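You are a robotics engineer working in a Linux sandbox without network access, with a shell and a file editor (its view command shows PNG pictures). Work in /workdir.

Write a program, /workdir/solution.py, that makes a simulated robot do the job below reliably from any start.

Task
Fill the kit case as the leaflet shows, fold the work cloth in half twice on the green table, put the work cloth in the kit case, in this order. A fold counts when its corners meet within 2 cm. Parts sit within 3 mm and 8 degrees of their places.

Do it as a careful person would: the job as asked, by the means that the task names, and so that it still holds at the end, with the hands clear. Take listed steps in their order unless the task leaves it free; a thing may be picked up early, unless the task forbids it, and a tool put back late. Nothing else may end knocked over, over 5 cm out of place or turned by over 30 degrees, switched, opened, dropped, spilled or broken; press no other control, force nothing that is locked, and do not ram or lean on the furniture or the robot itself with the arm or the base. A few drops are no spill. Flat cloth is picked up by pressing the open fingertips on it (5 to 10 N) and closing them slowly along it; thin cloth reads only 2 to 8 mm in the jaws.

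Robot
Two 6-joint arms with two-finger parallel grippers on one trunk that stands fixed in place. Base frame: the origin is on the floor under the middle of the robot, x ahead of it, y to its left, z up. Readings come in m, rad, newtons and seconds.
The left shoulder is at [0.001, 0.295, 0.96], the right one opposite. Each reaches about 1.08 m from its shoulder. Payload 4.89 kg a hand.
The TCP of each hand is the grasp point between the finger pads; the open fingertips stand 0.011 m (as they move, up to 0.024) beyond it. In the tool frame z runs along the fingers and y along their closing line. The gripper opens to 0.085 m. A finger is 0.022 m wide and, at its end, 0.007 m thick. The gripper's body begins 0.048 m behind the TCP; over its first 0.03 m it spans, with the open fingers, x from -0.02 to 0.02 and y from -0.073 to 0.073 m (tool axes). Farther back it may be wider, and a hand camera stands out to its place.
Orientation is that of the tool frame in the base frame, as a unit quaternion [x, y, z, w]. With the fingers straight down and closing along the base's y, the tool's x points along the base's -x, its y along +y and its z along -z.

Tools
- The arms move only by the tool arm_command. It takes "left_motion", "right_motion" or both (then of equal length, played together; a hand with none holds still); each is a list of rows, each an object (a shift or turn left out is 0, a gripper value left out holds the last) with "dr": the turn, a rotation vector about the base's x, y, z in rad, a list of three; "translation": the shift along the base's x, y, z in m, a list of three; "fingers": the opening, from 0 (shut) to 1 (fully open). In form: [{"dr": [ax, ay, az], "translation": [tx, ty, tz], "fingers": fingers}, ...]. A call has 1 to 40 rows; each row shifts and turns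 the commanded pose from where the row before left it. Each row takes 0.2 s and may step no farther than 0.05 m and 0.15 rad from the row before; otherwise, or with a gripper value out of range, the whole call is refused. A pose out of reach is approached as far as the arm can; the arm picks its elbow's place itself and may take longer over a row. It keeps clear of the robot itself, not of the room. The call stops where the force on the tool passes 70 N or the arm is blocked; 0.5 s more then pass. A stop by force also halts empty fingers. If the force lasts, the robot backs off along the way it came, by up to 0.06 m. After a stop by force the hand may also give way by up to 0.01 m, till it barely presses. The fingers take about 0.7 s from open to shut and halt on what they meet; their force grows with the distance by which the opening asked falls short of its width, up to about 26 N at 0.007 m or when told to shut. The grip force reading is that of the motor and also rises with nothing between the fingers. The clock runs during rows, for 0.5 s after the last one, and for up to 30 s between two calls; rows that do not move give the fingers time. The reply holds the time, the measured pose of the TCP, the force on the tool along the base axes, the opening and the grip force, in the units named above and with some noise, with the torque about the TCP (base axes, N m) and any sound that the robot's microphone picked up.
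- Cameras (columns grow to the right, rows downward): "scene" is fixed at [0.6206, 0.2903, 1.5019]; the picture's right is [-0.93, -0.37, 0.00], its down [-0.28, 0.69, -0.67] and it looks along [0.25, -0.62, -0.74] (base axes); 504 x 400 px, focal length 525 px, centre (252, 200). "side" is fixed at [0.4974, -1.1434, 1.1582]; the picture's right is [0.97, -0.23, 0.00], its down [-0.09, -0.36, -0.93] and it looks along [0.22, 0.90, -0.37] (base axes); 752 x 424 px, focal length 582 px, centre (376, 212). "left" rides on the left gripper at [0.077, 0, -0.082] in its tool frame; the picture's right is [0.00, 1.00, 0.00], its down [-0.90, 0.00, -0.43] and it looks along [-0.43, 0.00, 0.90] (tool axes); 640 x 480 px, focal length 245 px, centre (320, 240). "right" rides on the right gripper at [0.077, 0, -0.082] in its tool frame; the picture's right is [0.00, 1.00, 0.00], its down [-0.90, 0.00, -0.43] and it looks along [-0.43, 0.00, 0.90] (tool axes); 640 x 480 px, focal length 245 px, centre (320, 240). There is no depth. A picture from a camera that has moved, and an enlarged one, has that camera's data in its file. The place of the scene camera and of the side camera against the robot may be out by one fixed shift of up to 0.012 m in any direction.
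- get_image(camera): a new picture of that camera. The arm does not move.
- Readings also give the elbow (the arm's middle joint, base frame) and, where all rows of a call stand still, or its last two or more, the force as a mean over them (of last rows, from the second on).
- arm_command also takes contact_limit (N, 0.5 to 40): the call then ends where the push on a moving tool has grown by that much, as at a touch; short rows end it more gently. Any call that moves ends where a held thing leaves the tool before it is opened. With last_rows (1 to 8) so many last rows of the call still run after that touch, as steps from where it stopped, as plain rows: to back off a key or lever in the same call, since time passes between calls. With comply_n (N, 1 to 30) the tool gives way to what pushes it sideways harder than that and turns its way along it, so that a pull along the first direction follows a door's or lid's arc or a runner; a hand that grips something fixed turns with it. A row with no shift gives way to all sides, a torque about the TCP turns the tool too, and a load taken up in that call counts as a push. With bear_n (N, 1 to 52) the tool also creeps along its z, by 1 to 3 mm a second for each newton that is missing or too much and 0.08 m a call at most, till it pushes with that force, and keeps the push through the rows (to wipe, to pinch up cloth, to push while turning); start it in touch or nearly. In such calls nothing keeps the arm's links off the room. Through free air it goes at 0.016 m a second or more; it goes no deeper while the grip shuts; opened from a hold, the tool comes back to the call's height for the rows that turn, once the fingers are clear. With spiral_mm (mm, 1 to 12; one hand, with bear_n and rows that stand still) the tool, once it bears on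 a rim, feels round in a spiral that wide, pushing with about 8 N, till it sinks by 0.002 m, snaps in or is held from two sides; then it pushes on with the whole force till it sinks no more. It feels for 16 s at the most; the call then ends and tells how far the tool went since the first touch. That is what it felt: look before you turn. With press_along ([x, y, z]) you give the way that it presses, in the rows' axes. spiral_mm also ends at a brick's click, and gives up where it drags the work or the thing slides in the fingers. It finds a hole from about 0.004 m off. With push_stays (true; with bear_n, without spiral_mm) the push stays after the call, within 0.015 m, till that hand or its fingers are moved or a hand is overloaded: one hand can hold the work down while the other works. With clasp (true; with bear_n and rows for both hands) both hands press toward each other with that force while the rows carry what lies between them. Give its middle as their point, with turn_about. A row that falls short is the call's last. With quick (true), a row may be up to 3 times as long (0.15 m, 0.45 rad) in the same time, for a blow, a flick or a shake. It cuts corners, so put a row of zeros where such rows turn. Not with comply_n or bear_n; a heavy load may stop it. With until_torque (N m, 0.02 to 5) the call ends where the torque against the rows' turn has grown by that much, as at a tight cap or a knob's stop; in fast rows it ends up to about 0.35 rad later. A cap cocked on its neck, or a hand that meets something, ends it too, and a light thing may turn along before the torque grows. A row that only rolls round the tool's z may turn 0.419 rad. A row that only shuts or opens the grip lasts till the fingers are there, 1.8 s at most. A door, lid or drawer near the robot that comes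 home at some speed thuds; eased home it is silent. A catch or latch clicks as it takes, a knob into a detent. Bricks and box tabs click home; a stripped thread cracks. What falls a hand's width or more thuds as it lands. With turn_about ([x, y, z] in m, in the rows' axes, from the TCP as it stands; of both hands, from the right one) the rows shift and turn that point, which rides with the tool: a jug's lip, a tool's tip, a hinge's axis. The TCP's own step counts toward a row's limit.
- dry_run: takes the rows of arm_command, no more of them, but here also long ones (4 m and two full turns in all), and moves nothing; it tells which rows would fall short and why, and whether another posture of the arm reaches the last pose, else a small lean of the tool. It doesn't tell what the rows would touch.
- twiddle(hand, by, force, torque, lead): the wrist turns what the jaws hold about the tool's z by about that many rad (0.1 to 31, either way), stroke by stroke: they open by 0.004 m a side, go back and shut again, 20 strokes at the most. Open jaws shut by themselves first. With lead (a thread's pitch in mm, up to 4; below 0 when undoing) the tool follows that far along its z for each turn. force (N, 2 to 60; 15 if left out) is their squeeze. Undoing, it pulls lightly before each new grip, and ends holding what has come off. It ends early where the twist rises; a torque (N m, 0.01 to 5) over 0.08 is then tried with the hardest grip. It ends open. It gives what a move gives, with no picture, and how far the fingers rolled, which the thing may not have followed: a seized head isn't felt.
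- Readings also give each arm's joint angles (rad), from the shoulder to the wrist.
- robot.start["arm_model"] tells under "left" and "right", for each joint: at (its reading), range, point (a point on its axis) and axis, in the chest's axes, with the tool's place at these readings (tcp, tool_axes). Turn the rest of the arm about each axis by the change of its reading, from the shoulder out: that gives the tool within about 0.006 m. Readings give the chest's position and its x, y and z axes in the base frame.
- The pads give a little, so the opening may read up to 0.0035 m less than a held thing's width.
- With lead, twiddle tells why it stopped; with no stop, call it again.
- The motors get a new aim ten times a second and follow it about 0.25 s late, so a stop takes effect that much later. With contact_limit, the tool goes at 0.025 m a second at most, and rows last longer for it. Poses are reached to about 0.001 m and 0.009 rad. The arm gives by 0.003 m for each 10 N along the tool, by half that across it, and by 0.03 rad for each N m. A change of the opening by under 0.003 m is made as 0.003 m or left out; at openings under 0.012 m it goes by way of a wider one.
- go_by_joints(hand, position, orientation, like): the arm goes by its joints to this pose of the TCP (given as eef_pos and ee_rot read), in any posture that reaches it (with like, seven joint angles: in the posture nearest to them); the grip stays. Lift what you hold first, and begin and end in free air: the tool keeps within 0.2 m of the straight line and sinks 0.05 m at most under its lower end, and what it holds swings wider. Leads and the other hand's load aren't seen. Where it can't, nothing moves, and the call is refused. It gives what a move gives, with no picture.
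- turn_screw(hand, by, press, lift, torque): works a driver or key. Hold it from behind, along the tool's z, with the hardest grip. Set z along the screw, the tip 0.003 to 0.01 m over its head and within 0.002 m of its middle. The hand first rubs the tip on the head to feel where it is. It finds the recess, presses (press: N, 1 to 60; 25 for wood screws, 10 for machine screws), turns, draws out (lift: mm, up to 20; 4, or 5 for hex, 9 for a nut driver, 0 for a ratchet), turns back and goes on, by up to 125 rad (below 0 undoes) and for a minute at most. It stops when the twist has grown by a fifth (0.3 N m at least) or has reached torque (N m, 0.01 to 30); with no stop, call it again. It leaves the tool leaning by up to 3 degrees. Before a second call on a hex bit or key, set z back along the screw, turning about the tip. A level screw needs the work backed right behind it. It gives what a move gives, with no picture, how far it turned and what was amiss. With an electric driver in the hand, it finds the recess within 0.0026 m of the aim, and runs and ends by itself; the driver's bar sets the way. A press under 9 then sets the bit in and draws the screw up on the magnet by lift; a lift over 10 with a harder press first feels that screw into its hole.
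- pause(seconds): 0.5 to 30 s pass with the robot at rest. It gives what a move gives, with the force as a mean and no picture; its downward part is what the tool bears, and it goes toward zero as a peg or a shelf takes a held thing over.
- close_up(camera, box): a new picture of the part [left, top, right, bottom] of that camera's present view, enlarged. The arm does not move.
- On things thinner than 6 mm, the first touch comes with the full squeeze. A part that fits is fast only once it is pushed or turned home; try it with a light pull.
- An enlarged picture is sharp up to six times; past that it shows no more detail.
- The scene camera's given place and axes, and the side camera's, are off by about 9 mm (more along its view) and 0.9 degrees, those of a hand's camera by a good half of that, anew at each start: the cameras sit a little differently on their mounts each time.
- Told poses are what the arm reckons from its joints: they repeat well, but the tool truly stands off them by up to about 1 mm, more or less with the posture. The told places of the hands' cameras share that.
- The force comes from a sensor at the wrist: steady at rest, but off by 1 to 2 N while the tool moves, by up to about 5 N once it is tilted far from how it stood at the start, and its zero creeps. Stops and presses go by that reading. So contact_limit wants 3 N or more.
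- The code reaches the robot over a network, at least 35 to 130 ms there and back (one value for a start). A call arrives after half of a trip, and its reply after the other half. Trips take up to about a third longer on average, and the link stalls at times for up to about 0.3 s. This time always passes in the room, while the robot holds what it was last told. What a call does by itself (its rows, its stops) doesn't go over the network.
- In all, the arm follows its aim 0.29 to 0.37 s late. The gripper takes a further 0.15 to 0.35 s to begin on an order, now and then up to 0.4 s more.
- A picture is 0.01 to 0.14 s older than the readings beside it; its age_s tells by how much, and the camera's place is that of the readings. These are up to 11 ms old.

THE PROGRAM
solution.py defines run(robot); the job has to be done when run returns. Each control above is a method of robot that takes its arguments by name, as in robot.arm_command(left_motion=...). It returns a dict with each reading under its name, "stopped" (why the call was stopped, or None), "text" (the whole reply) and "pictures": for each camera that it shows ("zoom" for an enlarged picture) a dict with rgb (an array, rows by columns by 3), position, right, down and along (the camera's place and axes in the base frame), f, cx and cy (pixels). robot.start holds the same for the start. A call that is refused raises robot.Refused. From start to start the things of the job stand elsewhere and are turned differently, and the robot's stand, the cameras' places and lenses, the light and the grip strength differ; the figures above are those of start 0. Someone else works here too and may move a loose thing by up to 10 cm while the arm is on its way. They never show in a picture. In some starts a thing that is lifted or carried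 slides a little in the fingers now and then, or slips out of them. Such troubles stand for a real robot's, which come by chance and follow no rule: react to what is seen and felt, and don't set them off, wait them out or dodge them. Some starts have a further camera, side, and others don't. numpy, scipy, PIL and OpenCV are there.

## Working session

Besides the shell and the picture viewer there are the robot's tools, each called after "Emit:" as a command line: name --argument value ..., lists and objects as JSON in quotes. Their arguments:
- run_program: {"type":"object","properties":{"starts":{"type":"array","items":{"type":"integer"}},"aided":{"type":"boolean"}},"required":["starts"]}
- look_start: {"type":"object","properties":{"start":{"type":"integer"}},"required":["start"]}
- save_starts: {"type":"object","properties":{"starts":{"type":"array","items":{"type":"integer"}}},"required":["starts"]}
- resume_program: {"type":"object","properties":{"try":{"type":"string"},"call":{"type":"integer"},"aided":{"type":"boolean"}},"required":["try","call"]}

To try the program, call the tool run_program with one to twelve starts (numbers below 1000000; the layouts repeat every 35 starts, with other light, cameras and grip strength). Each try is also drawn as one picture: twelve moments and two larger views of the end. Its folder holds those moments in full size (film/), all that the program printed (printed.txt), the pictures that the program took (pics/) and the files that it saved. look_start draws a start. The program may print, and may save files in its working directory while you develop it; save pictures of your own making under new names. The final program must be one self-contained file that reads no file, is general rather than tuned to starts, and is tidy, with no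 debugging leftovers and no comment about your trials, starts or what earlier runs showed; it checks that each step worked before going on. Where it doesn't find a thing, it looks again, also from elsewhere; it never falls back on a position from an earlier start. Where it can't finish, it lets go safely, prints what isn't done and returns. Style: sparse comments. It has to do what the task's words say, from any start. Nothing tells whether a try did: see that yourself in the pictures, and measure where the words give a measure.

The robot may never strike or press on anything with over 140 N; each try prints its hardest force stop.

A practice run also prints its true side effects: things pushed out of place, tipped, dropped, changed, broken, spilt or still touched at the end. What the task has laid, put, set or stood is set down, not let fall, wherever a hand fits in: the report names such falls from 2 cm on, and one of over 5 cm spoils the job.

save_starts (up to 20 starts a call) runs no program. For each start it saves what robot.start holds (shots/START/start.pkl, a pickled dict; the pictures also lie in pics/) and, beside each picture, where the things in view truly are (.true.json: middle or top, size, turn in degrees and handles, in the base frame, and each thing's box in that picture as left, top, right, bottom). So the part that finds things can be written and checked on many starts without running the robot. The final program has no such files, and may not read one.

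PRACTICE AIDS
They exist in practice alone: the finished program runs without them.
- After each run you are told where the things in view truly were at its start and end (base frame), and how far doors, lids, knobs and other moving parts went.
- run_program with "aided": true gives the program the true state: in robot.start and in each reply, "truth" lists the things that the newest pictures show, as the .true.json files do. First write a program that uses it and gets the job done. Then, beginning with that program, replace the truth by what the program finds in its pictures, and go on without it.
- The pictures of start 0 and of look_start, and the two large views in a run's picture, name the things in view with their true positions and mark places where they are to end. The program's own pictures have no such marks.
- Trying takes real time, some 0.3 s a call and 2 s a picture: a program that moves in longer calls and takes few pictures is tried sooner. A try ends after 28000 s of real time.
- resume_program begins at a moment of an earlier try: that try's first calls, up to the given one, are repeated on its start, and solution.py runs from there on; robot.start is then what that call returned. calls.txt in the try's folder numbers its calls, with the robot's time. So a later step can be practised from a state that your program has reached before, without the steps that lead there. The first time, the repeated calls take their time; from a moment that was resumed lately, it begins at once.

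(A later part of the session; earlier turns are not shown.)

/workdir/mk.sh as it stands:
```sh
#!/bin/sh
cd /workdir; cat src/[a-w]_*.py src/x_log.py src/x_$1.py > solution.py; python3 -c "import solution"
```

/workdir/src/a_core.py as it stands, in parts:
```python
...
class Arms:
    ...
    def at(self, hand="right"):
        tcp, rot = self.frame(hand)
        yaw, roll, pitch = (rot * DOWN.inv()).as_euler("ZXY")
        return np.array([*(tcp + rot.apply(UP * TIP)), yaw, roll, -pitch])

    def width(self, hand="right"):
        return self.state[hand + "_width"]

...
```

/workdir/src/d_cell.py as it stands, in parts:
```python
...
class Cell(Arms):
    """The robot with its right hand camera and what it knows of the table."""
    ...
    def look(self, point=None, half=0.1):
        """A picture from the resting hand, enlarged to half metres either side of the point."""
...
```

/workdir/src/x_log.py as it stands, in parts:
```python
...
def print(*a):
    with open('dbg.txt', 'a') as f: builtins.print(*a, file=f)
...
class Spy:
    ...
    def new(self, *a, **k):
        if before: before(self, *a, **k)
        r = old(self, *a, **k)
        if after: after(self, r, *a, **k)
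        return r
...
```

View /workdir/v/140late.png

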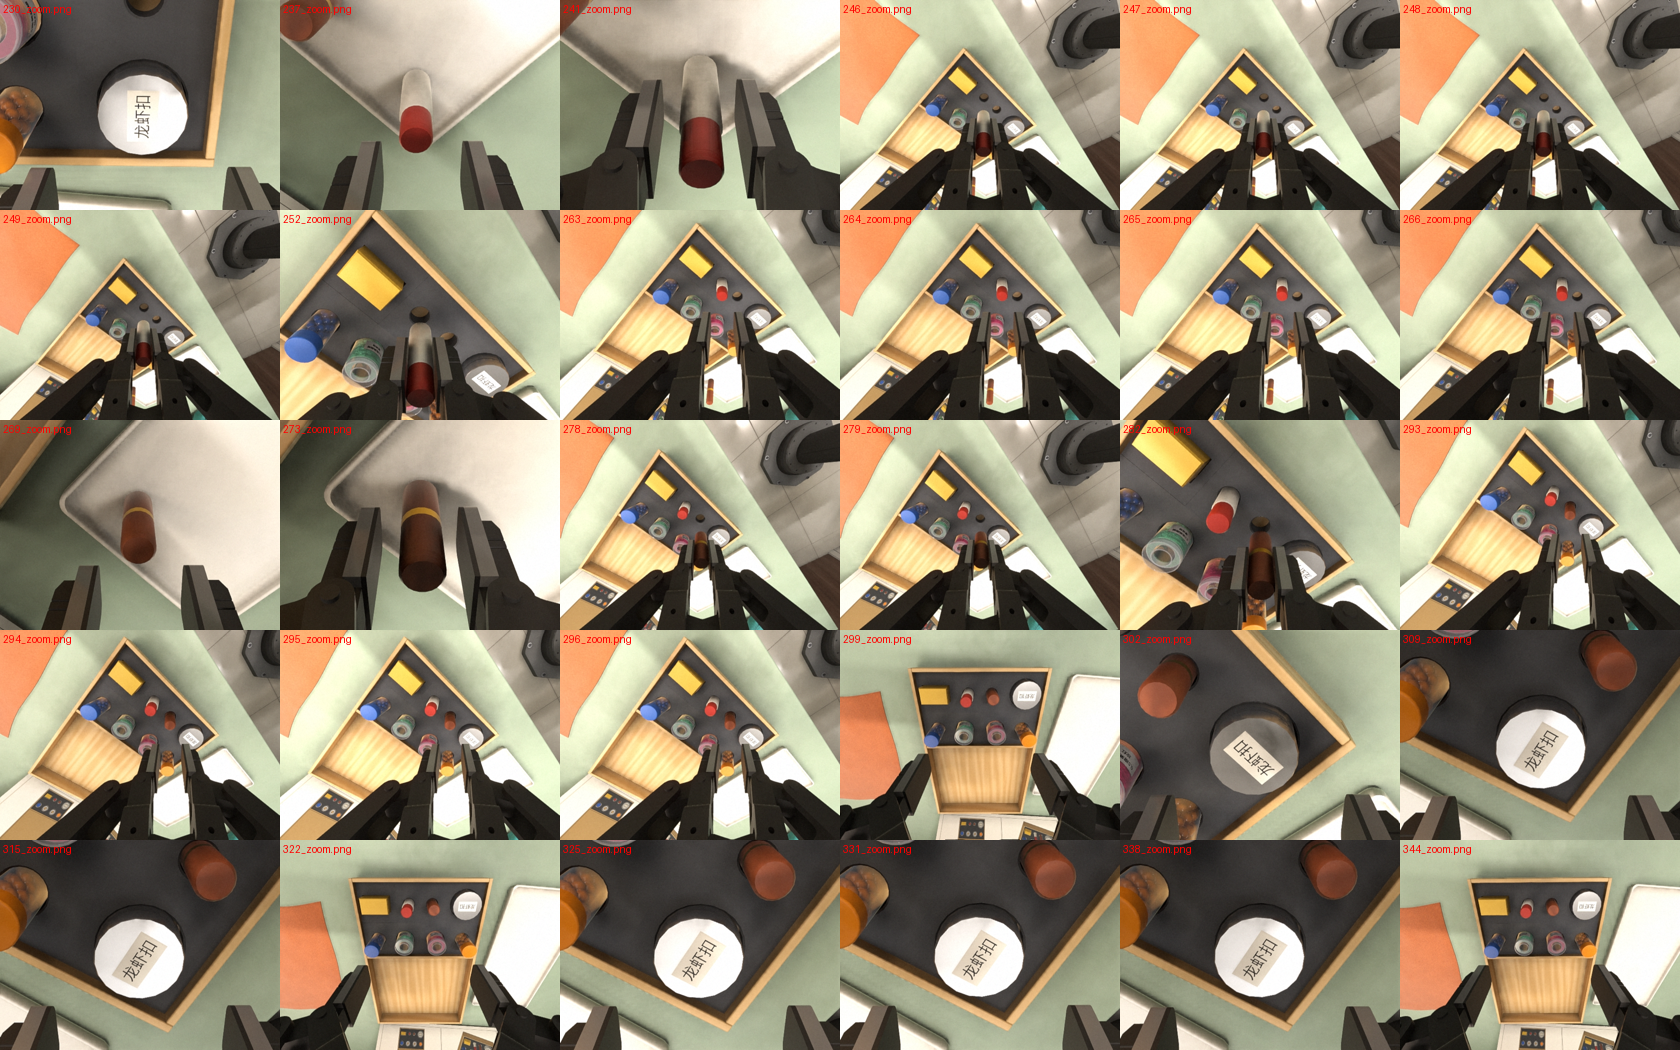

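```bash
cd /workdir && cat runs/071_start140/pics/005_right.json; ls runs/071_start140/pics/*.png | xargs -n1 basename | tr '\n' ' '; echo; sed -n 150,216p runs/071_start140/calls.txt | tr '\n' ';'; python3 - <<'E'
from PIL import Image, ImageDraw
import glob
fs=sorted(glob.glob('runs/071_start140/pics/*.png'))[-48:-28]
W=Image.new('RGB',(5*320,4*240))
for i,f in enumerate(fs):
    im=Image.open(f).convert('RGB').resize((320,240)); ImageDraw.Draw(im).text((3,3),f.split('/')[-1],fill='red'); W.paste(im,(i%5*320,i//5*240))
W.save('v/140mid.png')
E
cat src/x_log.py; cat src/x_full.py
```

```text
{"position": [0.6232, -0.2706, 1.1553], "right": [-0.0025, 1.0, 0.0007], "down": [0.9024, 0.002, 0.4309], "along": [0.4309, 0.0018, -0.9024], "f": 244.8, "cx": 320.0, "cy": 240.0, "age_s": 0.041}000_left.png 000_right.png 000_scene.png 000_side.png 005_right.png 007_right.png 011_zoom.png 015_zoom.png 016_zoom.png 017_zoom.png 018_zoom.png 022_zoom.png 025_zoom.png 029_zoom.png 030_zoom.png 034_zoom.png 038_zoom.png 042_zoom.png 047_zoom.png 048_zoom.png 049_zoom.png 053_zoom.png 063_zoom.png 067_zoom.png 068_zoom.png 072_zoom.png 077_zoom.png 078_zoom.png 079_zoom.png 083_zoom.png 092_zoom.png 093_zoom.png 094_zoom.png 095_zoom.png 099_zoom.png 104_zoom.png 109_zoom.png 112_zoom.png 122_zoom.png 123_zoom.png 124_zoom.png 127_zoom.png 132_zoom.png 137_zoom.png 138_zoom.png 141_zoom.png 150_zoom.png 151_zoom.png 155_zoom.png 159_zoom.png 164_zoom.png 165_zoom.png 166_zoom.png 167_zoom.png 170_zoom.png 179_zoom.png 180_zoom.png 181_zoom.png 182_zoom.png 186_zoom.png 187_zoom.png 188_zoom.png 189_zoom.png 192_zoom.png 193_zoom.png 198_zoom.png 202_zoom.png 203_zoom.png 204_zoom.png 205_zoom.png 208_zoom.png 220_zoom.png 223_zoom.png 230_zoom.png 237_zoom.png 241_zoom.png 246_zoom.png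 247_zoom.png 248_zoom.png 249_zoom.png 252_zoom.png 263_zoom.png 264_zoom.png 265_zoom.png 266_zoom.png 269_zoom.png 273_zoom.png 278_zoom.png 279_zoom.png 282_zoom.png 293_zoom.png 294_zoom.png 295_zoom.png 296_zoom.png 299_zoom.png 302_zoom.png 309_zoom.png 315_zoom.png 322_zoom.png 325_zoom.png 331_zoom.png 338_zoom.png 344_zoom.png 
150 178.7 s arm_command;151 180.5 s arm_command;152 181.7 s arm_command;153 181.8 s close_up;154 182.0 s close_up;155 182.1 s close_up;156 182.3 s close_up;157 186.5 s arm_command;158 187.7 s arm_command;159 187.8 s close_up;160 188.0 s close_up;161 188.2 s close_up;162 188.3 s close_up;163 192.3 s arm_command;164 193.5 s arm_command;165 193.6 s close_up;166 193.8 s close_up;167 194.8 s arm_command;168 196.7 s arm_command;169 197.9 s arm_command;170 198.0 s close_up;171 200.0 s arm_command;172 202.2 s arm_command;173 203.3 s arm_command;174 203.5 s close_up;175 203.7 s close_up;176 203.8 s close_up;177 204.0 s close_up;178 205.6 s arm_command;179 206.7 s arm_command;180 206.9 s close_up;181 208.1 s arm_command;182 209.3 s arm_command;183 210.3 s arm_command;184 211.8 s arm_command;185 213.3 s arm_command;186 230.3 s arm_command;187 231.3 s arm_command;188 235.2 s arm_command;189 236.4 s arm_command;190 236.6 s close_up;191 240.6 s arm_command;192 241.7 s arm_command;193 241.8 s close_up;194 243.0 s arm_command;195 245.0 s arm_command;196 246.2 s arm_command;197 247.6 s arm_command;198 248.7 s arm_command;199 248.9 s close_up;200 250.0 s arm_command;201 252.0 s arm_command;202 253.2 s arm_command;203 256.1 s arm_command;204 257.2 s arm_command;205 257.4 s close_up;206 258.7 s arm_command;207 261.3 s arm_command;208 262.5 s arm_command;209 262.6 s close_up;210 264.7 s arm_command;211 268.6 s arm_command;212 269.8 s arm_command;213 269.9 s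 close_up;214 270.1 s close_up;215 270.3 s close_up;216 270.5 s close_up;

import pickle, time, builtins
def print(*a):
    with open('dbg.txt', 'a') as f: builtins.print(*a, file=f)
np.set_printoptions(suppress=True, linewidth=200)
NAMES = dict(zip([p.name for p in kit()], ['mint kit spool','rose kit spool','blue bead tube','amber bead tube','wax block','clasp tin','glue stick','needle case']))
class Spy:
    def __init__(s, robot):
        s.robot = robot; s.start = robot.start; s.Refused = robot.Refused; s.T = {}; s.log = []; s.take(robot.start); s.n = 0; s.last = robot.start; s.tag = ''; s.filler = None; s.trace = 0
    def take(s, r):
        t = r.get('truth')
        if t:
            t = t['things'] if isinstance(t, dict) else t
            s.T.update({x['name'] + ('_top' if 'top' in x else ''): x for x in t})
    def __getattr__(s, name):
        def call(**kw):
            r = getattr(s.robot, name)(**kw); s.take(r); s.n += 1
            if 'right_eef_pos' in r: s.last = r
            if name in ('get_image', 'close_up'):
                s.log.append(dict(n=s.n, tag=s.tag, pic=list(r['pictures'].values())[0], T=dict(s.T), state={k: v for k, v in s.last.items() if k.startswith(('right_', 'left_'))}, held=getattr(SPY, 'filler', None) and SPY.filler.held, case=SPY.cell.case and (SPY.cell.case.xy, SPY.cell.case.yaw)))
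            if name == 'arm_command' and (r['stopped'] or 'spiral_mm' in kw):
                print('   [%d] stop:' % s.n, 'touch' if 'changed by' in str(r['stopped']) else r['stopped'], np.round(r['right_contact_force'], 1), [l for l in r['text'].split('\n') if not l.startswith(('left', 'right', 'time', 'chest', 'truth', 'stopped'))] or '')
            return r
        return call
def hook(cls, name, after=None, before=None):
    old = getattr(cls, name)
    def new(self, *a, **k):
        if before: before(self, *a, **k)
        r = old(self, *a, **k)
        if after: after(self, r, *a, **k)
        return r
    setattr(cls, name, new)
def mm(x): return np.round(np.array(x) * 1e3, 1)
def tru(part):
    t = SPY.T.get(NAMES[part.name]); return t
def err(part, pos, rot):
    t = tru(part)
    return (mm(pos + rot.apply(UP * part.height / 2) - t['centre']), 'tilt', t['tilt']) if t else ''
def settag(t): SPY.tag = t
hook(Cell, 'survey', lambda s, r: print('mount', mm(s.mount[:3]), 'case', s.case.xy.round(4), round(s.case.yaw / DEG, 1)))
hook(Cell, 'check_case', lambda s, r, v: print('   case', r, mm(s.case.world((-0.09, 0)) - s._c.world((-0.09, 0))), round((s.case.yaw - s._c.yaw) / DEG, 2)), lambda s, v: setattr(s, '_c', s.case))
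hook(Filler, 'pick', lambda s, r, p: print('  pick', r, 'w', mm(s.cell.width()), *([mm(s.held[0]), np.round(s.grip[3:] / DEG), round(s.end / DEG)] if r else [])), lambda s, p: (print(p.name, '[%d]' % SPY.n), settag('pick ' + p.name)))
hook(Filler, 'spot', lambda s, r, p, span: print('   spot', span, r, *err(p, p.pos, p.rot)))
hook(Filler, 'place', lambda s, r, p: print('  place', p.seated), lambda s, p: settag('place ' + p.name))
def insp(s, r, view, part):
    print('   held', round(r, 2), *err(part, part.pos, part.rot), 'w', mm(s.cell.width()))
hook(Filler, 'measure_held', insp, lambda s, *a: setattr(s, '_h', s.held))
hook(Filler, 'insert', lambda s, r, part, sp: print('   seat', r, mm(s.carried()[0] - level(s.cell.case.world(part.pocket), FLOOR)), s.cell.force().round(1), 'calls', SPY.n - s._n), lambda s, *a: setattr(s, '_n', SPY.n))
hook(Filler, 'sits', lambda s, r, v, p: print('   sits', r, mm(LAST['fit'][0] - p.pos), round(LAST['fit'][2], 2), *err(p, p.pos, p.rot)))
hook(Filler, 'confirm', lambda s, r, p: print('   confirm', r, *err(p, p.pos, p.rot), 'share', round(LAST['fit'][2], 2)))
LAST = {}
_fit = fit_part
def fit_part(*a, **k):
    LAST['fit'] = _fit(*a, **k); return LAST['fit']
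def cl(tag, f=None):
    t = SPY.T.get('work cloth')
    if not t: return
    C = np.array(t.get('own_corners', t['corners'])); d = np.linalg.norm(C[:, None] - C, axis=2); iu = np.triu_indices(4, 1); ds = np.sort(d[iu])
    if f is not None: C = np.c_[f.local(C), C[:, 2] - TABLE]
    else: C = C - np.r_[C.mean(0)[:2], TABLE]
    print('  ', tag, 'pairs', np.round(ds * 1e3).astype(int).tolist(), np.round(C * 1e3).astype(int).tolist())
def sawn(s, r, *a, **k):
    print('   see [%d]' % SPY.n, r.xy.round(3), round(r.yaw / DEG, 1), 'size', mm(r.size), 'area', round(0.0 * 1e4), r.whole, 'pred', mm(r.xy - s.cloth.xy), round((r.yaw - s.cloth.yaw) / DEG, 1)); cl('truth', r)
hook(Folder, 'see', sawn)
hook(Cloth, 'follow', lambda s, r, seen: (print('   follow', r, s.xy.round(3), round(s.yaw / DEG, 1)), cl('truth', s)))
hook(Folder, 'stance', lambda s, r: print('   stance', r.frame.xy.round(3), round(r.frame.yaw / DEG), 'lean', round(r.lean / DEG), round(r.more / DEG), round(r.far, 3), 'edges', s.edges.round(3)))
hook(Folder, 'pinch', lambda s, r, h, *a: print('   pinch [%d]' % SPY.n, r, [(mm(s.cell.width(x)).item(), s.cell.force(x)[2].round(1).item(), mm(s.cell.at(x)[2] - TABLE).item()) for x in h]))
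hook(Folder, 'scoop', lambda s, r, x, *a: print('   pinch scoop [%d]' % SPY.n, r, mm(s.cell.width()), s.cell.force().round(1)))
for name in ('first_fold', 'second_fold', 'stow'):
    hook(Folder, name, None, lambda s, name=name: (print(name, '[%d]' % SPY.n), settag(name)))
def C3():
    t = SPY.T.get('work cloth'); return np.array(t['own_corners'])
def fold_before(s, *a):
    if 'work cloth' not in SPY.T: return
    LAST['C'] = C3(); LAST['F'] = Frame(s.cloth.xy, s.cloth.yaw); LAST['off'] = LAST['F'].local(LAST['C'])
def fold_after(s, r, *a, **k):
    if 'C' not in LAST: return
    F = LAST['F']; B = F.local(LAST.pop('C')); A = F.local(C3()); far = B[:, 0] > 0
    P = C3(); d = np.linalg.norm(P[:, None] - P, axis=2)
    if np.ptp(B[:, 1]) > 0.2:
        e = [A[far & (B[:, 1] * k > 0)][0] - A[~far & (B[:, 1] * k > 0)][0] for k in (1, -1)]
        print('RES fold1 L', mm(e[0]).round(), 'R', mm(e[1]).round(), 'mid', mm(B.mean(0)).round(), 'size', mm(r.size).round(), round(0.0 * 1e4))
    elif np.ptp(B[:, 0]) > 0.2:
        print('RES fold2', mm(A[~far].mean(0) - A[far].mean(0)).round(), 'max', mm(d.max()).round(), 'mid', mm(B.mean(0)).round(), 'moved', mm(A[far].mean(0) - B[far].mean(0)).round(), 'size', mm(r.size).round(), round(0.0 * 1e4))
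hook(Folder, 'see', fold_after)
hook(Folder, 'pinch', None, fold_before)
hook(Folder, 'scoop', None, fold_before)
def trace(s, tag='', pics=False):
    SPY.get_image(camera='right')
    if pics: SPY.get_image(camera='left')
    if pics and 'side' in SPY.start['pictures']:
        c = SPY.start['pictures']['side']; d = np.array([c['right'], c['down'], c['along']]) @ (s.at()[:3] + [0, 0.04, -0.03] - np.array(c['position'])); u, v = c['cx'] + c['f'] * d[0] / d[2], c['cy'] + c['f'] * d[1] / d[2]
        u = np.clip(u, 100, 652); v = np.clip(v, 75, 349); SPY.close_up(camera='side', box=[int(u - 100), int(v - 75), int(u + 100), int(v + 75)])
    C = C3(); F = LAST['F']; B = LAST['off']; order = np.argsort(B[:, 0] // 0.5 * 10 + B[:, 1])
    print('TR', tag, np.round(np.c_[F.local(C), C[:, 2] - TABLE][order] * 1e3).astype(int).tolist(), mm(s.width()))
def finale(cell):
    t = SPY.T.get('work cloth')
    if t:
        P = C3(); print('RES end max', mm(np.linalg.norm(P[:, None] - P, axis=2).max()).round(), 'centre', mm(cell.case.local(np.array(t['centre'])) - Case.BAY).round(), 'z', mm(t['centre'][2] - FLOOR).round(), mm(P[:, 2] - FLOOR).round())
def where(s, *a):
    if 'work cloth' not in SPY.T: return
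    C = C3()[:, :2]; d = C[3] - C[2]; yaw = -np.arctan2(*d) - np.arctan2(2.0, 260); F = Frame((C[2] + C[3]) / 2 - turn(yaw) @ [0.1313, -0.001], yaw)
    if abs(yaw) < 0.5: print('NOTE hands', [mm(F.local(s.cell.at(x))).tolist() for x in ('left', 'right')], 'bias', mm(Stance.BIAS['left']), Stance.SPOTS['left'])
hook(Folder, 'pinch', None, where)
hook(Folder, 'berth', lambda s, r: print('NOTE berth', round(r[0] - s.edges[0], 2), round(r[1] / DEG)))
hook(Folder, 'unmoved', lambda s, r, *a: (r or print('NOTE unmoved False')) and SPY.log[-1].update(cloth=dict(s.cloth.__dict__), edges=s.edges, tag='unmoved'))
hook(Folder, 'in_bay', lambda s, r: print('RES bay', r, *([mm(s.cell.case.local(s.cloth.xy) - Case.BAY), mm(s.cloth.size)] if s.cloth else [])), lambda s: settag('bay'))
hook(Filler, 'inspect', None, lambda s, parts, sides: sides[0] is not None and (print('inspect [%d]' % SPY.n), settag('inspect')))
hook(Filler, 'line_up', lambda s, r, p: r or print('   line_up False'))
def score(cell):
    T = SPY.T
    if 'kit case' not in T: return
    t = T['kit case']; F = Case(t['centre'][:2], (t['yaw'] + 90) * DEG)
    print('RES parts', [(int(np.linalg.norm(F.local(T[NAMES[p.name]]['centre']) - p.pocket) * 1e3), int(round((T[NAMES[p.name]]['centre'][2] - p.height / 2 - FLOOR) * 1e3))) for p in cell.parts])
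def run(robot):
    global SPY
    SPY = Spy(robot); cell = Cell(SPY); SPY.filler = Filler(cell); SPY.cell = cell
    try:
        cell.survey(); SPY.filler.run(); Folder(cell).run()
    except Trouble as e:
        print('TROUBLE', e); builtins.print('TROUBLE', e)
    finally:
        finale(cell); score(cell); pickle.dump(dict(log=SPY.log, mount=cell.mount, gain=cell.gain), open('log.pkl', 'wb'))
```

View /workdir/v/140mid.png

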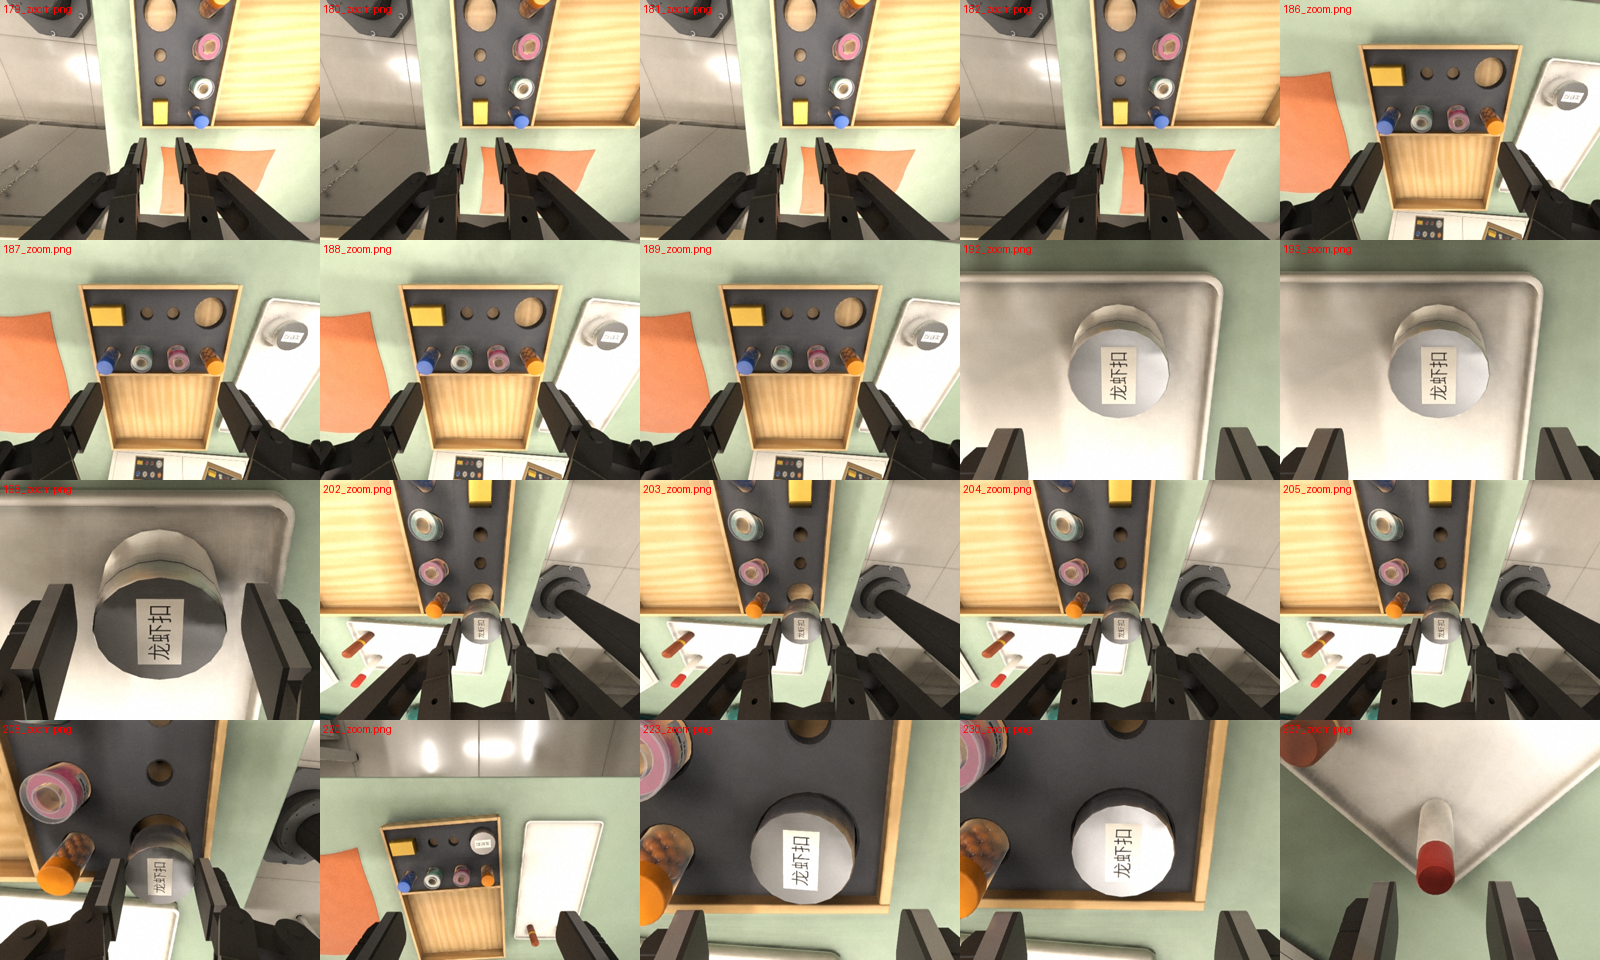

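```bash
cd /workdir && ./mk.sh full && cat src/x_drop.py | head -60; python3 - <<'E'
from PIL import Image, ImageDraw
fs=['runs/071_start140/pics/%s_zoom.png'%n for n in (198,202,208,223)]
W=Image.new('RGB',(1280,960))
for i,f in enumerate(fs):
    im=Image.open(f).convert('RGB').resize((640,480)); W.paste(im,(i%2*640,i//2*480))
W.save('v/m.png')
E
```

```text
def run(robot):
    global SPY
    SPY = Spy(robot); cell = Cell(SPY); f = SPY.filler = Filler(cell); SPY.cell = cell
    rng = np.random.default_rng(int(robot.start['right_eef_pos'][0] * 1e4))
    def snap(part):
        xy = np.minimum(part.pos[:2] - [0.03, 0], [0.8, 0.1]); cell.travel(pose(xy, 1.0, 0, 0, cell.reaching(xy, [1.0], 0) or 0), jaws=JAW)
        cell.look(level(part.pos[:2], RIM), 0.27)
        t = tru(part); builtins.print(part.name, t['tilt'], t['yaw'], mm(np.array(t['centre']) - part.middle()), end='; ')
        return t
    try:
        cell.survey(); f.find_all()
        for k in (2, 3, 6, 7, 0, 4):
            part = cell.parts[k]
            for mode in (0, 1):
                settag('pick')
                if not f.pick(part): break
                rows = [{'translation': [0, 0, 0.026]} for _ in range(3)]
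                if mode == 0: rows[0]['fingers'] = (2 * part.half[0] + 0.012) / JAW
                else:
                    a = rng.uniform(2.2, 4.1) if part.pos[0] > 0.8 else rng.uniform(0, 6.28)
                    rows = [{'translation': [0, 0, 0.02]}] * 2 + [{'translation': [*(0.02 * heading(a)).tolist(), 0.003]} for _ in range(2)] + [{'translation': [0, 0, 0.03]}]
                    rows[2]['fingers'] = (2 * part.half[0] + 0.012) / JAW
                cell.play({'right': rows}); f.held = None
                settag('lying ' + part.name); t = snap(part)
                if t['tilt'] > 20:
                    xy = np.array(t['centre'][:2]); cell.travel(pose(xy, 0.85, 0.5, 0, cell.reaching(xy, [0.85], 0.5) or 0)); cell.look(np.array(t['centre']), 0.07)
                    break
                part.pos[:2] = t['centre'][:2]
    except Trouble as e:
        print('TROUBLE', e); builtins.print('TROUBLE', e)
    finally:
        pickle.dump(dict(log=SPY.log, mount=cell.mount, gain=cell.gain), open('log.pkl', 'wb'))
```

Emit:
run_program --starts '[140]' --aided true

```text
start 140: the program ran to its end; ended at 471 s after 348 calls; force stops 0; side effects: none; picture: runs/072_start140/film.png
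truly, at the start (base frame, m): kit case middle [0.79, -0.303, 0.755], turned -85.0 degrees; amber bead tube middle [0.814, -0.135, 0.772], turned -90.0 degrees; rose kit spool middle [0.75, -0.135, 0.766], turned -90.0 degrees; mint kit spool middle [0.815, -0.069, 0.766], turned -90.0 degrees; blue bead tube middle [0.751, -0.069, 0.772], turned -90.0 degrees; clasp tin middle [0.678, -0.133, 0.759], turned -90.0 degrees; needle case middle [0.872, -0.135, 0.77], turned -90.0 degrees; glue stick middle [0.873, -0.069, 0.775], turned -90.0 degrees; wax block middle [0.679, -0.066, 0.76], turned 0.0 degrees; work cloth middle [0.831, -0.6, 0.741], its own corners [[0.685, -0.477, 0.741], [0.706, -0.736, 0.741], [0.968, -0.719, 0.741], [0.947, -0.46, 0.741]], 100% lying open; green table top [0.9, -0.145, 0.74], turned -90.0 degrees; kit case top [0.854, -0.297, 0.746], turned -85.0 degrees; teal t-shirt middle [0.757, 0.217, 0.762], its own corners (two of the hem, then the upper outer ends) [[0.706, 0.21, 0.745], [0.725, 0.219, 0.742], [0.795, 0.16, 0.741], [0.673, 0.295, 0.741]], the middle of its top edge [0.805, 0.261, 0.742], 23% lying open; goods tray middle [0.769, -0.102, 0.746], turned -90.0 degrees
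truly, at the end (base frame, m): kit case middle [0.791, -0.302, 0.755], turned -85.0 degrees; amber bead tube middle [0.723, -0.235, 0.774], turned -85.0 degrees; rose kit spool middle [0.728, -0.282, 0.768], turned -85.0 degrees; mint kit spool middle [0.732, -0.333, 0.768], turned -83.0 degrees; blue bead tube middle [0.737, -0.379, 0.774], turned -84.0 degrees; clasp tin middle [0.663, -0.245, 0.761], turned -85.0 degrees; needle case middle [0.667, -0.295, 0.772], turned -85.0 degrees; glue stick middle [0.671, -0.331, 0.777], turned -95.0 degrees; wax block middle [0.675, -0.381, 0.762], turned -84.0 degrees; work cloth middle [0.855, -0.296, 0.751], its own corners [[0.794, -0.362, 0.747], [0.799, -0.362, 0.752], [0.8, -0.363, 0.751], [0.803, -0.363, 0.749]], 27% lying open; green table top [0.9, -0.145, 0.74], turned -90.0 degrees; kit case top [0.855, -0.296, 0.746], turned -85.0 degrees; kit leaflet middle [1.09, -0.18, 0.873], turned -91.0 degrees; goods tray middle [0.769, -0.102, 0.746], turned -90.0 degrees; teal t-shirt middle [0.757, 0.217, 0.762], its own corners (two of the hem, then the upper outer ends) [[0.706, 0.21, 0.745], [0.725, 0.219, 0.742], [0.795, 0.16, 0.741], [0.673, 0.295, 0.741]], the middle of its top edge [0.805, 0.261, 0.742], 23% lying open
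```

View /workdir/v/m.png

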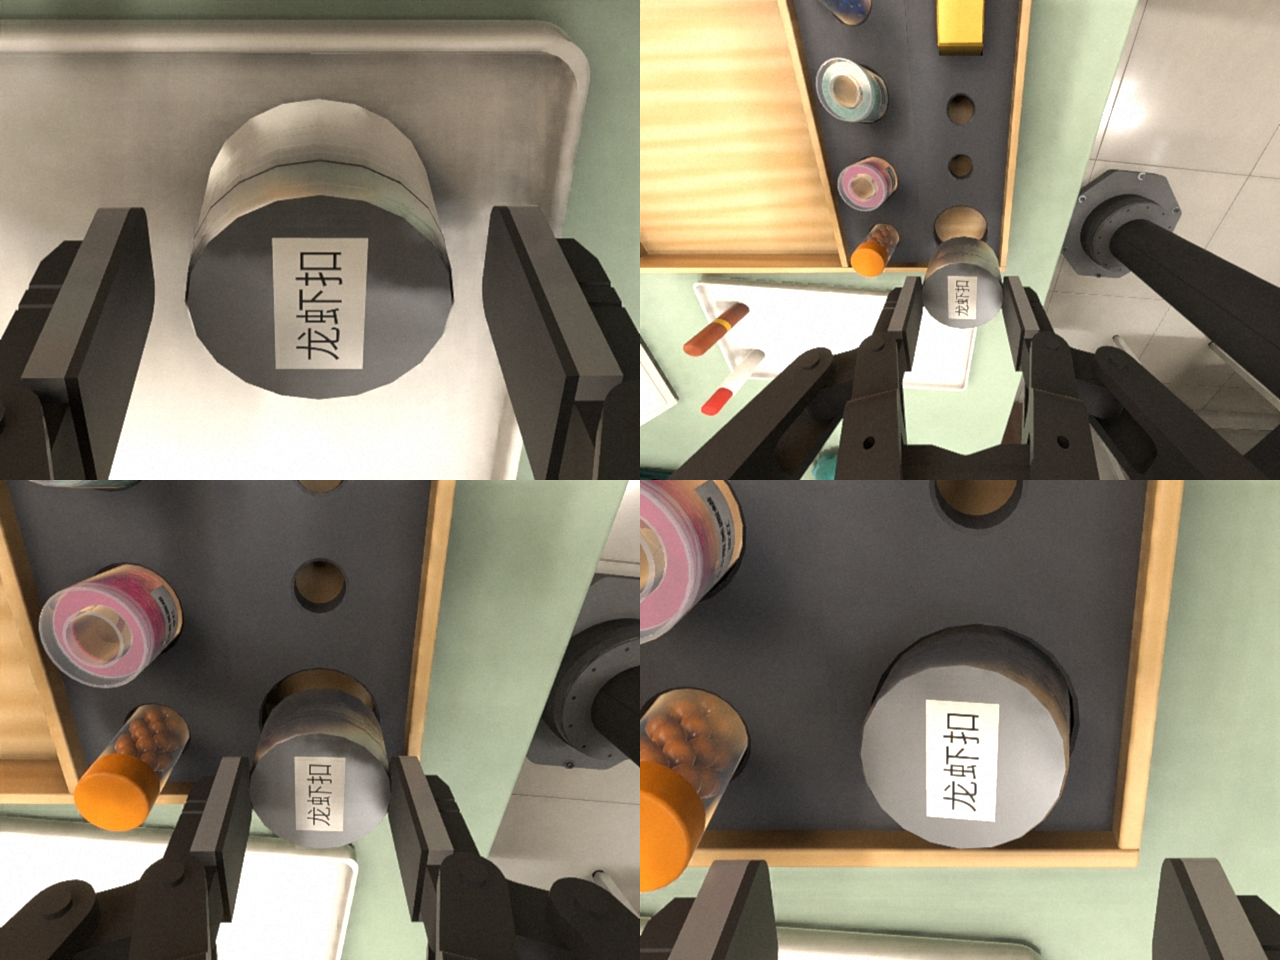

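```bash
cd /workdir && grep -v "see\|truth\|follow" runs/072_start140/dbg.txt | head -150 | cut -c1-260
cat > src/x_peek.py <<'E'
def run(robot):
    global SPY
    SPY = Spy(robot); cell = Cell(SPY); SPY.cell = cell; SPY.filler = None
    builtins.print([l for l in robot.start['text'].split('\n') if not l.startswith(('left', 'chest', 'truth', 'right_j', 'right_el'))])
    cell.look()
    t = SPY.T.get('clasp tin'); builtins.print(t and (t['centre'], t['tilt'], t['yaw']), cell.at().round(4), cell.width(), SPY.T['kit case']['centre'])
E
./mk.sh peek
```

```text
mount [-1.5 -1.3  2.1] case [ 0.7898 -0.3033] 5.8
mint spool [28]
   spot 0.03 True [-0.4 -1.1  0. ] tilt 0
   confirm True [-0.5 -1.3  0. ] tilt 0 share 0.89
  pick True w 28.8 [ 0.1 -0.  48.3] [45.  0.  0.] 45
   case True [-0.1  0.1] 0.06
   held 0.27 [-0.1 -1.3  0.3] tilt 1 w 28.8
   [46] stop: touch [ 0.2 -0.4  1.6] 
   seat True [-0.1  0.8 -2.9] [ 0.2 -0.4  1.6] calls 4
   case True [0.  0.2] 0.05
   sits True [0.2 0.9 0. ] 0.81 [-0.6 -1.4  0. ] tilt 0
  place True
rose spool [50]
   spot 0.03 True [ 0.4 -0.9  0. ] tilt 0
   confirm True [ 0.1 -1.1  0. ] tilt 0 share 0.88
  pick True w 28.8 [-0.1  0.  48.4] [45.  0.  0.] 45
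   case True [ 0.6 -0. ] -0.0
   held 0.42 [-0.1 -1.4 -0.4] tilt 1 w 28.8
   [73] stop: touch [-0.4 -0.7  0.9] 
   seat True [ 0.4 -0.3 -0.1] [-0.4 -0.7  0.9] calls 4
   case True [ 0.2 -0.1] 0.04
   sits True [0.9 0.3 0. ] 0.72 [-1.2 -0.6  0. ] tilt 0
  place True
blue bead tube [80]
   spot 0.03 True [-0.5 -1.5  0. ] tilt 0
   confirm True [-0.6 -1.4  0. ] tilt 0 share 0.69
  pick True w 22.1 [-0.4 -0.  49.4] [75.  0.  0.] 75
   case True [-0.9 -0.2] -0.09
   held 0.42 [-1.1 -1.9  0.4] tilt 0 w 22.1
   [99] stop: touch [-0.5  0.   1.4] 
   seat True [ 0.2  0.1 -0.1] [-0.5  0.   1.4] calls 4
   case True [ 0.2 -0.2] 0.08
   sits True [0.5 0.3 0. ] 0.79 [-1.1 -1.4  0. ] tilt 0
  place True
amber bead tube [106]
   spot 0.03 True [ 0.2 -1.9  0. ] tilt 0
   confirm True [ 0.  -1.9  0. ] tilt 0 share 0.68
  pick True w 22.1 [ 0.9  0.  49. ] [75.  0.  0.] 75
   case True [0.9 0.4] 0.09
   held 0.4 [-0.6 -1.7 -0.3] tilt 0 w 22.1
   [124] stop: touch [ 0.2 -0.6  1.8] 
   seat True [ 0.1 -0.3  0.2] [ 0.2 -0.6  1.8] calls 4
   case True [0.  0.2] -0.06
   sits True [ 0.2 -0.2  0. ] 0.74 [-0.6 -1.7  0. ] tilt 0
  place True
wax block [128]
   spot 0.03 True [-0.6 -1.7  0. ] tilt 0
   confirm True [-0.5 -1.9  0. ] tilt 0 share 1.0
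  pick True w 24.0 [ 0.3  0.  42.1] [0. 0. 0.] -90
   case True [-0.7 -0.1] 0.0
   held 0.46 [-0.8  0.3 -0.2] tilt 0 w 24.0
   [149] stop: touch [0.3 0.4 2.1] 
   seat True [-0.4 -0.2  0.2] [0.3 0.4 2.1] calls 4
   case True [ 0.5 -0.5] -0.07
   sits False [-0.6 -0.5  0. ] 0.78 [ 0.5 -0.4  0. ] tilt 0
   case True [0.3 0. ] 0.01
   sits True [-0.4 -0.9  0. ] 0.5 [ 0.8 -0.4  0. ] tilt 0
  place True
clasp tin [162]
   spot 0.03 True [ 0.2 -2.1  0. ] tilt 0
   confirm True [ 0.3 -2.   0. ] tilt 0 share 0.89
  pick True w 42.0 [ 0.  -0.  38.7] [90.  0.  0.] 90
   case True [0.3 0.1] -0.0
   held 0.72 [-0.1 -1.1  0.1] tilt 0 w 42.0
   [184] stop: touch [ 2.  -0.6  1.1] 
   seat True [-0.1 -0.2  0.9] [ 2.  -0.6  1.1] calls 4
   case True [-0.1 -0.2] 0.2
   sits True [0.1 0.9 0. ] 0.68 [-0.1 -1.3  0. ] tilt 0
  place True
glue stick [190]
   spot 0.03 True [-1.5 -2.3  0. ] tilt 0
   confirm True [-1.4 -2.7  0. ] tilt 0 share 0.72
  pick True w 16.1 [-0.3 -0.  50. ] [45.  0.  0.] 45
   case True [-1.   0.4] -0.22
   held 0.35 [-1.3 -2.5  0. ] tilt 0 w 15.6
   [209] stop: touch [ 0.3 -0.1  2.3] 
   seat True [0.1 0.  0.1] [ 0.3 -0.1  2.3] calls 4
   case True [0.8 1.1] -0.21
   sits True [-0.2 -0.6  0. ] 0.69 [-0.2 -1.2  0. ] tilt 0
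  place True
needle case [216]
   spot 0.03 True [-0.2 -1.9  0. ] tilt 0
   confirm True [-0.3 -1.7  0. ] tilt 0 share 0.78
  pick True w 16.1 [-0.3  0.  50. ] [45.  0.  0.] 45
   case True [ 0.5 -0.1] 0.09
   held 0.46 [-0.6 -1.2  0.5] tilt 0 w 16.1
   [236] stop: touch [ 0.2 -0.4  1.3] 
   seat True [0.2 0.3 0.3] [ 0.2 -0.4  1.3] calls 4
   case True [0.6 1.1] -0.36
   sits True [-0.4 -1.   0. ] 0.75 [ 0.3 -0.3  0. ] tilt 0
  place True
inspect [243]
   case True [ 0.4 -1. ] 0.28
   sits True [-0.2  0.4  0. ] 0.64 [ 0.7 -1.2  0. ] tilt 0
   sits True [0.8 0.1 0. ] 0.55 [-0.5 -0.4  0. ] tilt 0
   sits True [0.3 0.  0. ] 0.38 [ 0.4 -0.9  0. ] tilt 0
   sits True [-1.5 -0.4  0. ] 0.65 [-0.1 -1.7  0. ] tilt 0
   sits True [ 0.8 -0.7  0. ] 0.42 [ 1.2 -0.1  0. ] tilt 0
   sits True [-0.1  0.   0. ] 0.64 [-0.4 -1.8  0. ] tilt 0
   sits True [-0.4  0.1  0. ] 0.81 [ 0.2 -1.3  0. ] tilt 0
   sits True [-0.8 -0.2  0. ] 0.61 [ 0.6 -1.5  0. ] tilt 0
   case True [-2.  -0.5] 0.03
first_fold [255]
   stance [ 0.621 -0.563] 6 lean 45 10 0.099 edges [ 0.58  -0.746]
   [259] stop: touch [ 0.6 -0.1  2.2] 
NOTE hands [[3.2, 92.5], [1.2, -103.4]] bias 2.0 0.102
   [275] stop: touch [0.1 0.3 0.6] 
   [276] stop: touch [-0.4 -0.1  2.9] 
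   pinch [277] True [(1.9, 6.9, 9.5), (1.9, 7.4, 0.9)]
RES fold1 L [-9. -0.] R [1. 2.] mid [33. -1.] size [259. 115.] 0
   [293] stop: touch [ 0.  -0.9  2.9] 
second_fold [299]
NOTE berth 0.24 15
   [303] stop: touch [0.3 0.  3. ] 
   pinch scoop [316] True 2.4 [ 0.6 -0.7  1.4]
RES fold2 [2. 2.] max 9.0 mid [  4. -63.] moved [0. 0.] size [121. 132.] 0
stow [323]
   [327] stop: touch [-0.7 -0.4  2.5] 
   pinch scoop [338] True 4.1 [0.4 0.1 3.9]
   case True [ 1.5 -1.5] 0.08
   case True [-1.8  0.6] -0.09
RES bay True [ 3.5 -2.9] [134.6 117.5]
RES end max 9.0 centre [2. 1.] z 5.0 [1. 6. 5. 3.]
RES parts [(0, 0), (1, 0), (1, 0), (0, 0), (1, 0), (0, 0), (1, 0), (0, 0)]
```

Emit:
resume_program --try "071_start140" --call 183 --aided true

```text
start 140: the program ran to its end; ended at 212 s after 2 calls; force stops 0; side effects: kt tin is still touched; picture: runs/073_start140/film.png
truly, at the start (base frame, m): kit case middle [0.79, -0.303, 0.755], turned -85.0 degrees; amber bead tube middle [0.814, -0.135, 0.772], turned -90.0 degrees; rose kit spool middle [0.75, -0.135, 0.766], turned -90.0 degrees; mint kit spool middle [0.815, -0.069, 0.766], turned -90.0 degrees; blue bead tube middle [0.751, -0.069, 0.772], turned -90.0 degrees; clasp tin middle [0.678, -0.133, 0.759], turned -90.0 degrees; needle case middle [0.872, -0.135, 0.77], turned -90.0 degrees; glue stick middle [0.873, -0.069, 0.775], turned -90.0 degrees; wax block middle [0.679, -0.066, 0.76], turned 0.0 degrees; work cloth middle [0.831, -0.6, 0.741], its own corners [[0.685, -0.477, 0.741], [0.706, -0.736, 0.741], [0.968, -0.719, 0.741], [0.947, -0.46, 0.741]], 100% lying open; green table top [0.9, -0.145, 0.74], turned -90.0 degrees; kit case top [0.854, -0.297, 0.746], turned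 -85.0 degrees; teal t-shirt middle [0.757, 0.217, 0.762], its own corners (two of the hem, then the upper outer ends) [[0.706, 0.21, 0.745], [0.725, 0.219, 0.742], [0.795, 0.16, 0.741], [0.673, 0.295, 0.741]], the middle of its top edge [0.805, 0.261, 0.742], 23% lying open; goods tray middle [0.769, -0.102, 0.746], turned -90.0 degrees
truly, at the end (base frame, m): kit case middle [0.79, -0.302, 0.755], turned -84.0 degrees; amber bead tube middle [0.721, -0.237, 0.774], turned -84.0 degrees; rose kit spool middle [0.726, -0.283, 0.768], turned -84.0 degrees; mint kit spool middle [0.731, -0.334, 0.768], turned -83.0 degrees; blue bead tube middle [0.735, -0.38, 0.774], turned -85.0 degrees; clasp tin middle [0.661, -0.246, 0.769], turned -85.0 degrees; needle case middle [0.872, -0.135, 0.77], turned -90.0 degrees; glue stick middle [0.873, -0.069, 0.775], turned -90.0 degrees; wax block middle [0.675, -0.382, 0.762], turned -84.0 degrees; work cloth middle [0.831, -0.6, 0.741], its own corners [[0.685, -0.477, 0.741], [0.706, -0.736, 0.741], [0.968, -0.719, 0.741], [0.947, -0.46, 0.741]], 100% lying open; green table top [0.9, -0.145, 0.74], turned -90.0 degrees; kit case top [0.854, -0.296, 0.746], turned -84.0 degrees; goods tray middle [0.769, -0.102, 0.746], turned -90.0 degrees; kit leaflet middle [1.09, -0.18, 0.873], turned -91.0 degrees; teal t-shirt middle [0.757, 0.217, 0.762], its own corners (two of the hem, then the upper outer ends) [[0.706, 0.21, 0.745], [0.725, 0.219, 0.742], [0.795, 0.16, 0.741], [0.673, 0.295, 0.741]], the middle of its top edge [0.805, 0.261, 0.742], 23% lying open
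['time_s: 210.3', 'right_eef_pos: [0.662, -0.2483, 0.8019]', 'right_ee_rot: [0.74, -0.672, 0.0, 0.0]', 'right_contact_force: [0.3, -0.8, 0.5]', 'right_moment: [0.06, 0.05, 0.02]', 'right_width: 0.042', 'right_finger_force: 21.3', "right joints allow a turn about the tool's z of: [4.538, -1.396]"]
([0.661, -0.246, 0.769], 2, -85.0) [ 0.662  -0.2483  0.7779  1.667   0.     -0.    ] 0.042 [0.79, -0.302, 0.755]
```

```bash
cd /workdir; python3 - <<'E'
import glob,re
n=0;held=0
for f in sorted(glob.glob('runs/*/dbg.txt')):
    L=open(f).read().split('\n'); cur=''
    if any(l.startswith('   held') for l in L): n+=1
    for l in L:
        if re.match(r'^[a-z]+ [a-z ]+ \[\d+\]',l): cur=l
        m=re.match(r'   held ([\d.]+) \[(.*?)\] tilt (\d+) w ([\d.]+)',l)
        if m:
            held+=1
            v=[float(x) for x in m.group(2).split()]
            if int(f[5:8])>=33 and (abs(v[2])>2.5 or int(m.group(3))>3): print(f[5:17],cur,l)
        if 'line_up False' in l or 'place False' in l or 'leaves' in l or 'left the' in l: print(f[5:17],cur,l[:150])
print(n,held)
E
ls runs/*/log.pkl | wc -l; du -sh runs; df -h /workdir | tail -1; nproc
```

```text
035_start10/ rose spool [48]    held 0.32 [-1.1  0.  -2.8] tilt 0 w 28.9
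046_start14/     [61] stop: stopped in row 10 (right hand): the held thing left the tool; the commanded pose is now the measured one [0.1 0.  0.7] 
047_start3/d     [121] stop: stopped in row 7 (left hand): the held thing left the tool; the commanded pose is now the measured one [ 0.2 -0.3  1.3] 
053_start30/ wax block [124]    held 0.21 [-0.4 -0.2  4.8] tilt 2 w 24.0
054_start48/ mint spool [27]    held 0.28 [ 0.7  0.2 -3.2] tilt 0 w 28.7
054_start52/ mint spool [24]    held 0.31 [ 0.9 -0.5 -4. ] tilt 1 w 28.8
054_start52/ rose spool [48]    held 0.25 [ 0.1  0.  -2.7] tilt 0 w 28.8
054_start57/ clasp tin [136]    [145] stop: stopped in row 5 (right hand): the held thing left the tool; the commanded pose is now the measured one [ 0.1 -0.5 -0.5] 
054_start57/ clasp tin [136]   place False
055_start66/ wax block [112]    held 0.11 [0.1 0.6 2.9] tilt 2 w 23.9
055_start67/ mint spool [24]    held 0.25 [-0.4 -0.8 -3.9] tilt 0 w 28.8
055_start71/ clasp tin [136]    held 0.25 [-1.  -0.7  5.3] tilt 0 w 42.0
063_start215 wax block [117]    held 0.12 [ 0.5 -0.7  3.2] tilt 1 w 24.0
067_start227 needle case [196]    [246] stop: stopped in row 10 (left hand): the held thing left the tool; the commanded pose is now the measured one [0.  0.2 1.6] 
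067_start233 clasp tin [138]    held 0.25 [0.1 1.3 5.9] tilt 2 w 41.9
78 567
155
12G	runs
/dev/vda        252G   14G   68G  17% /
2
```

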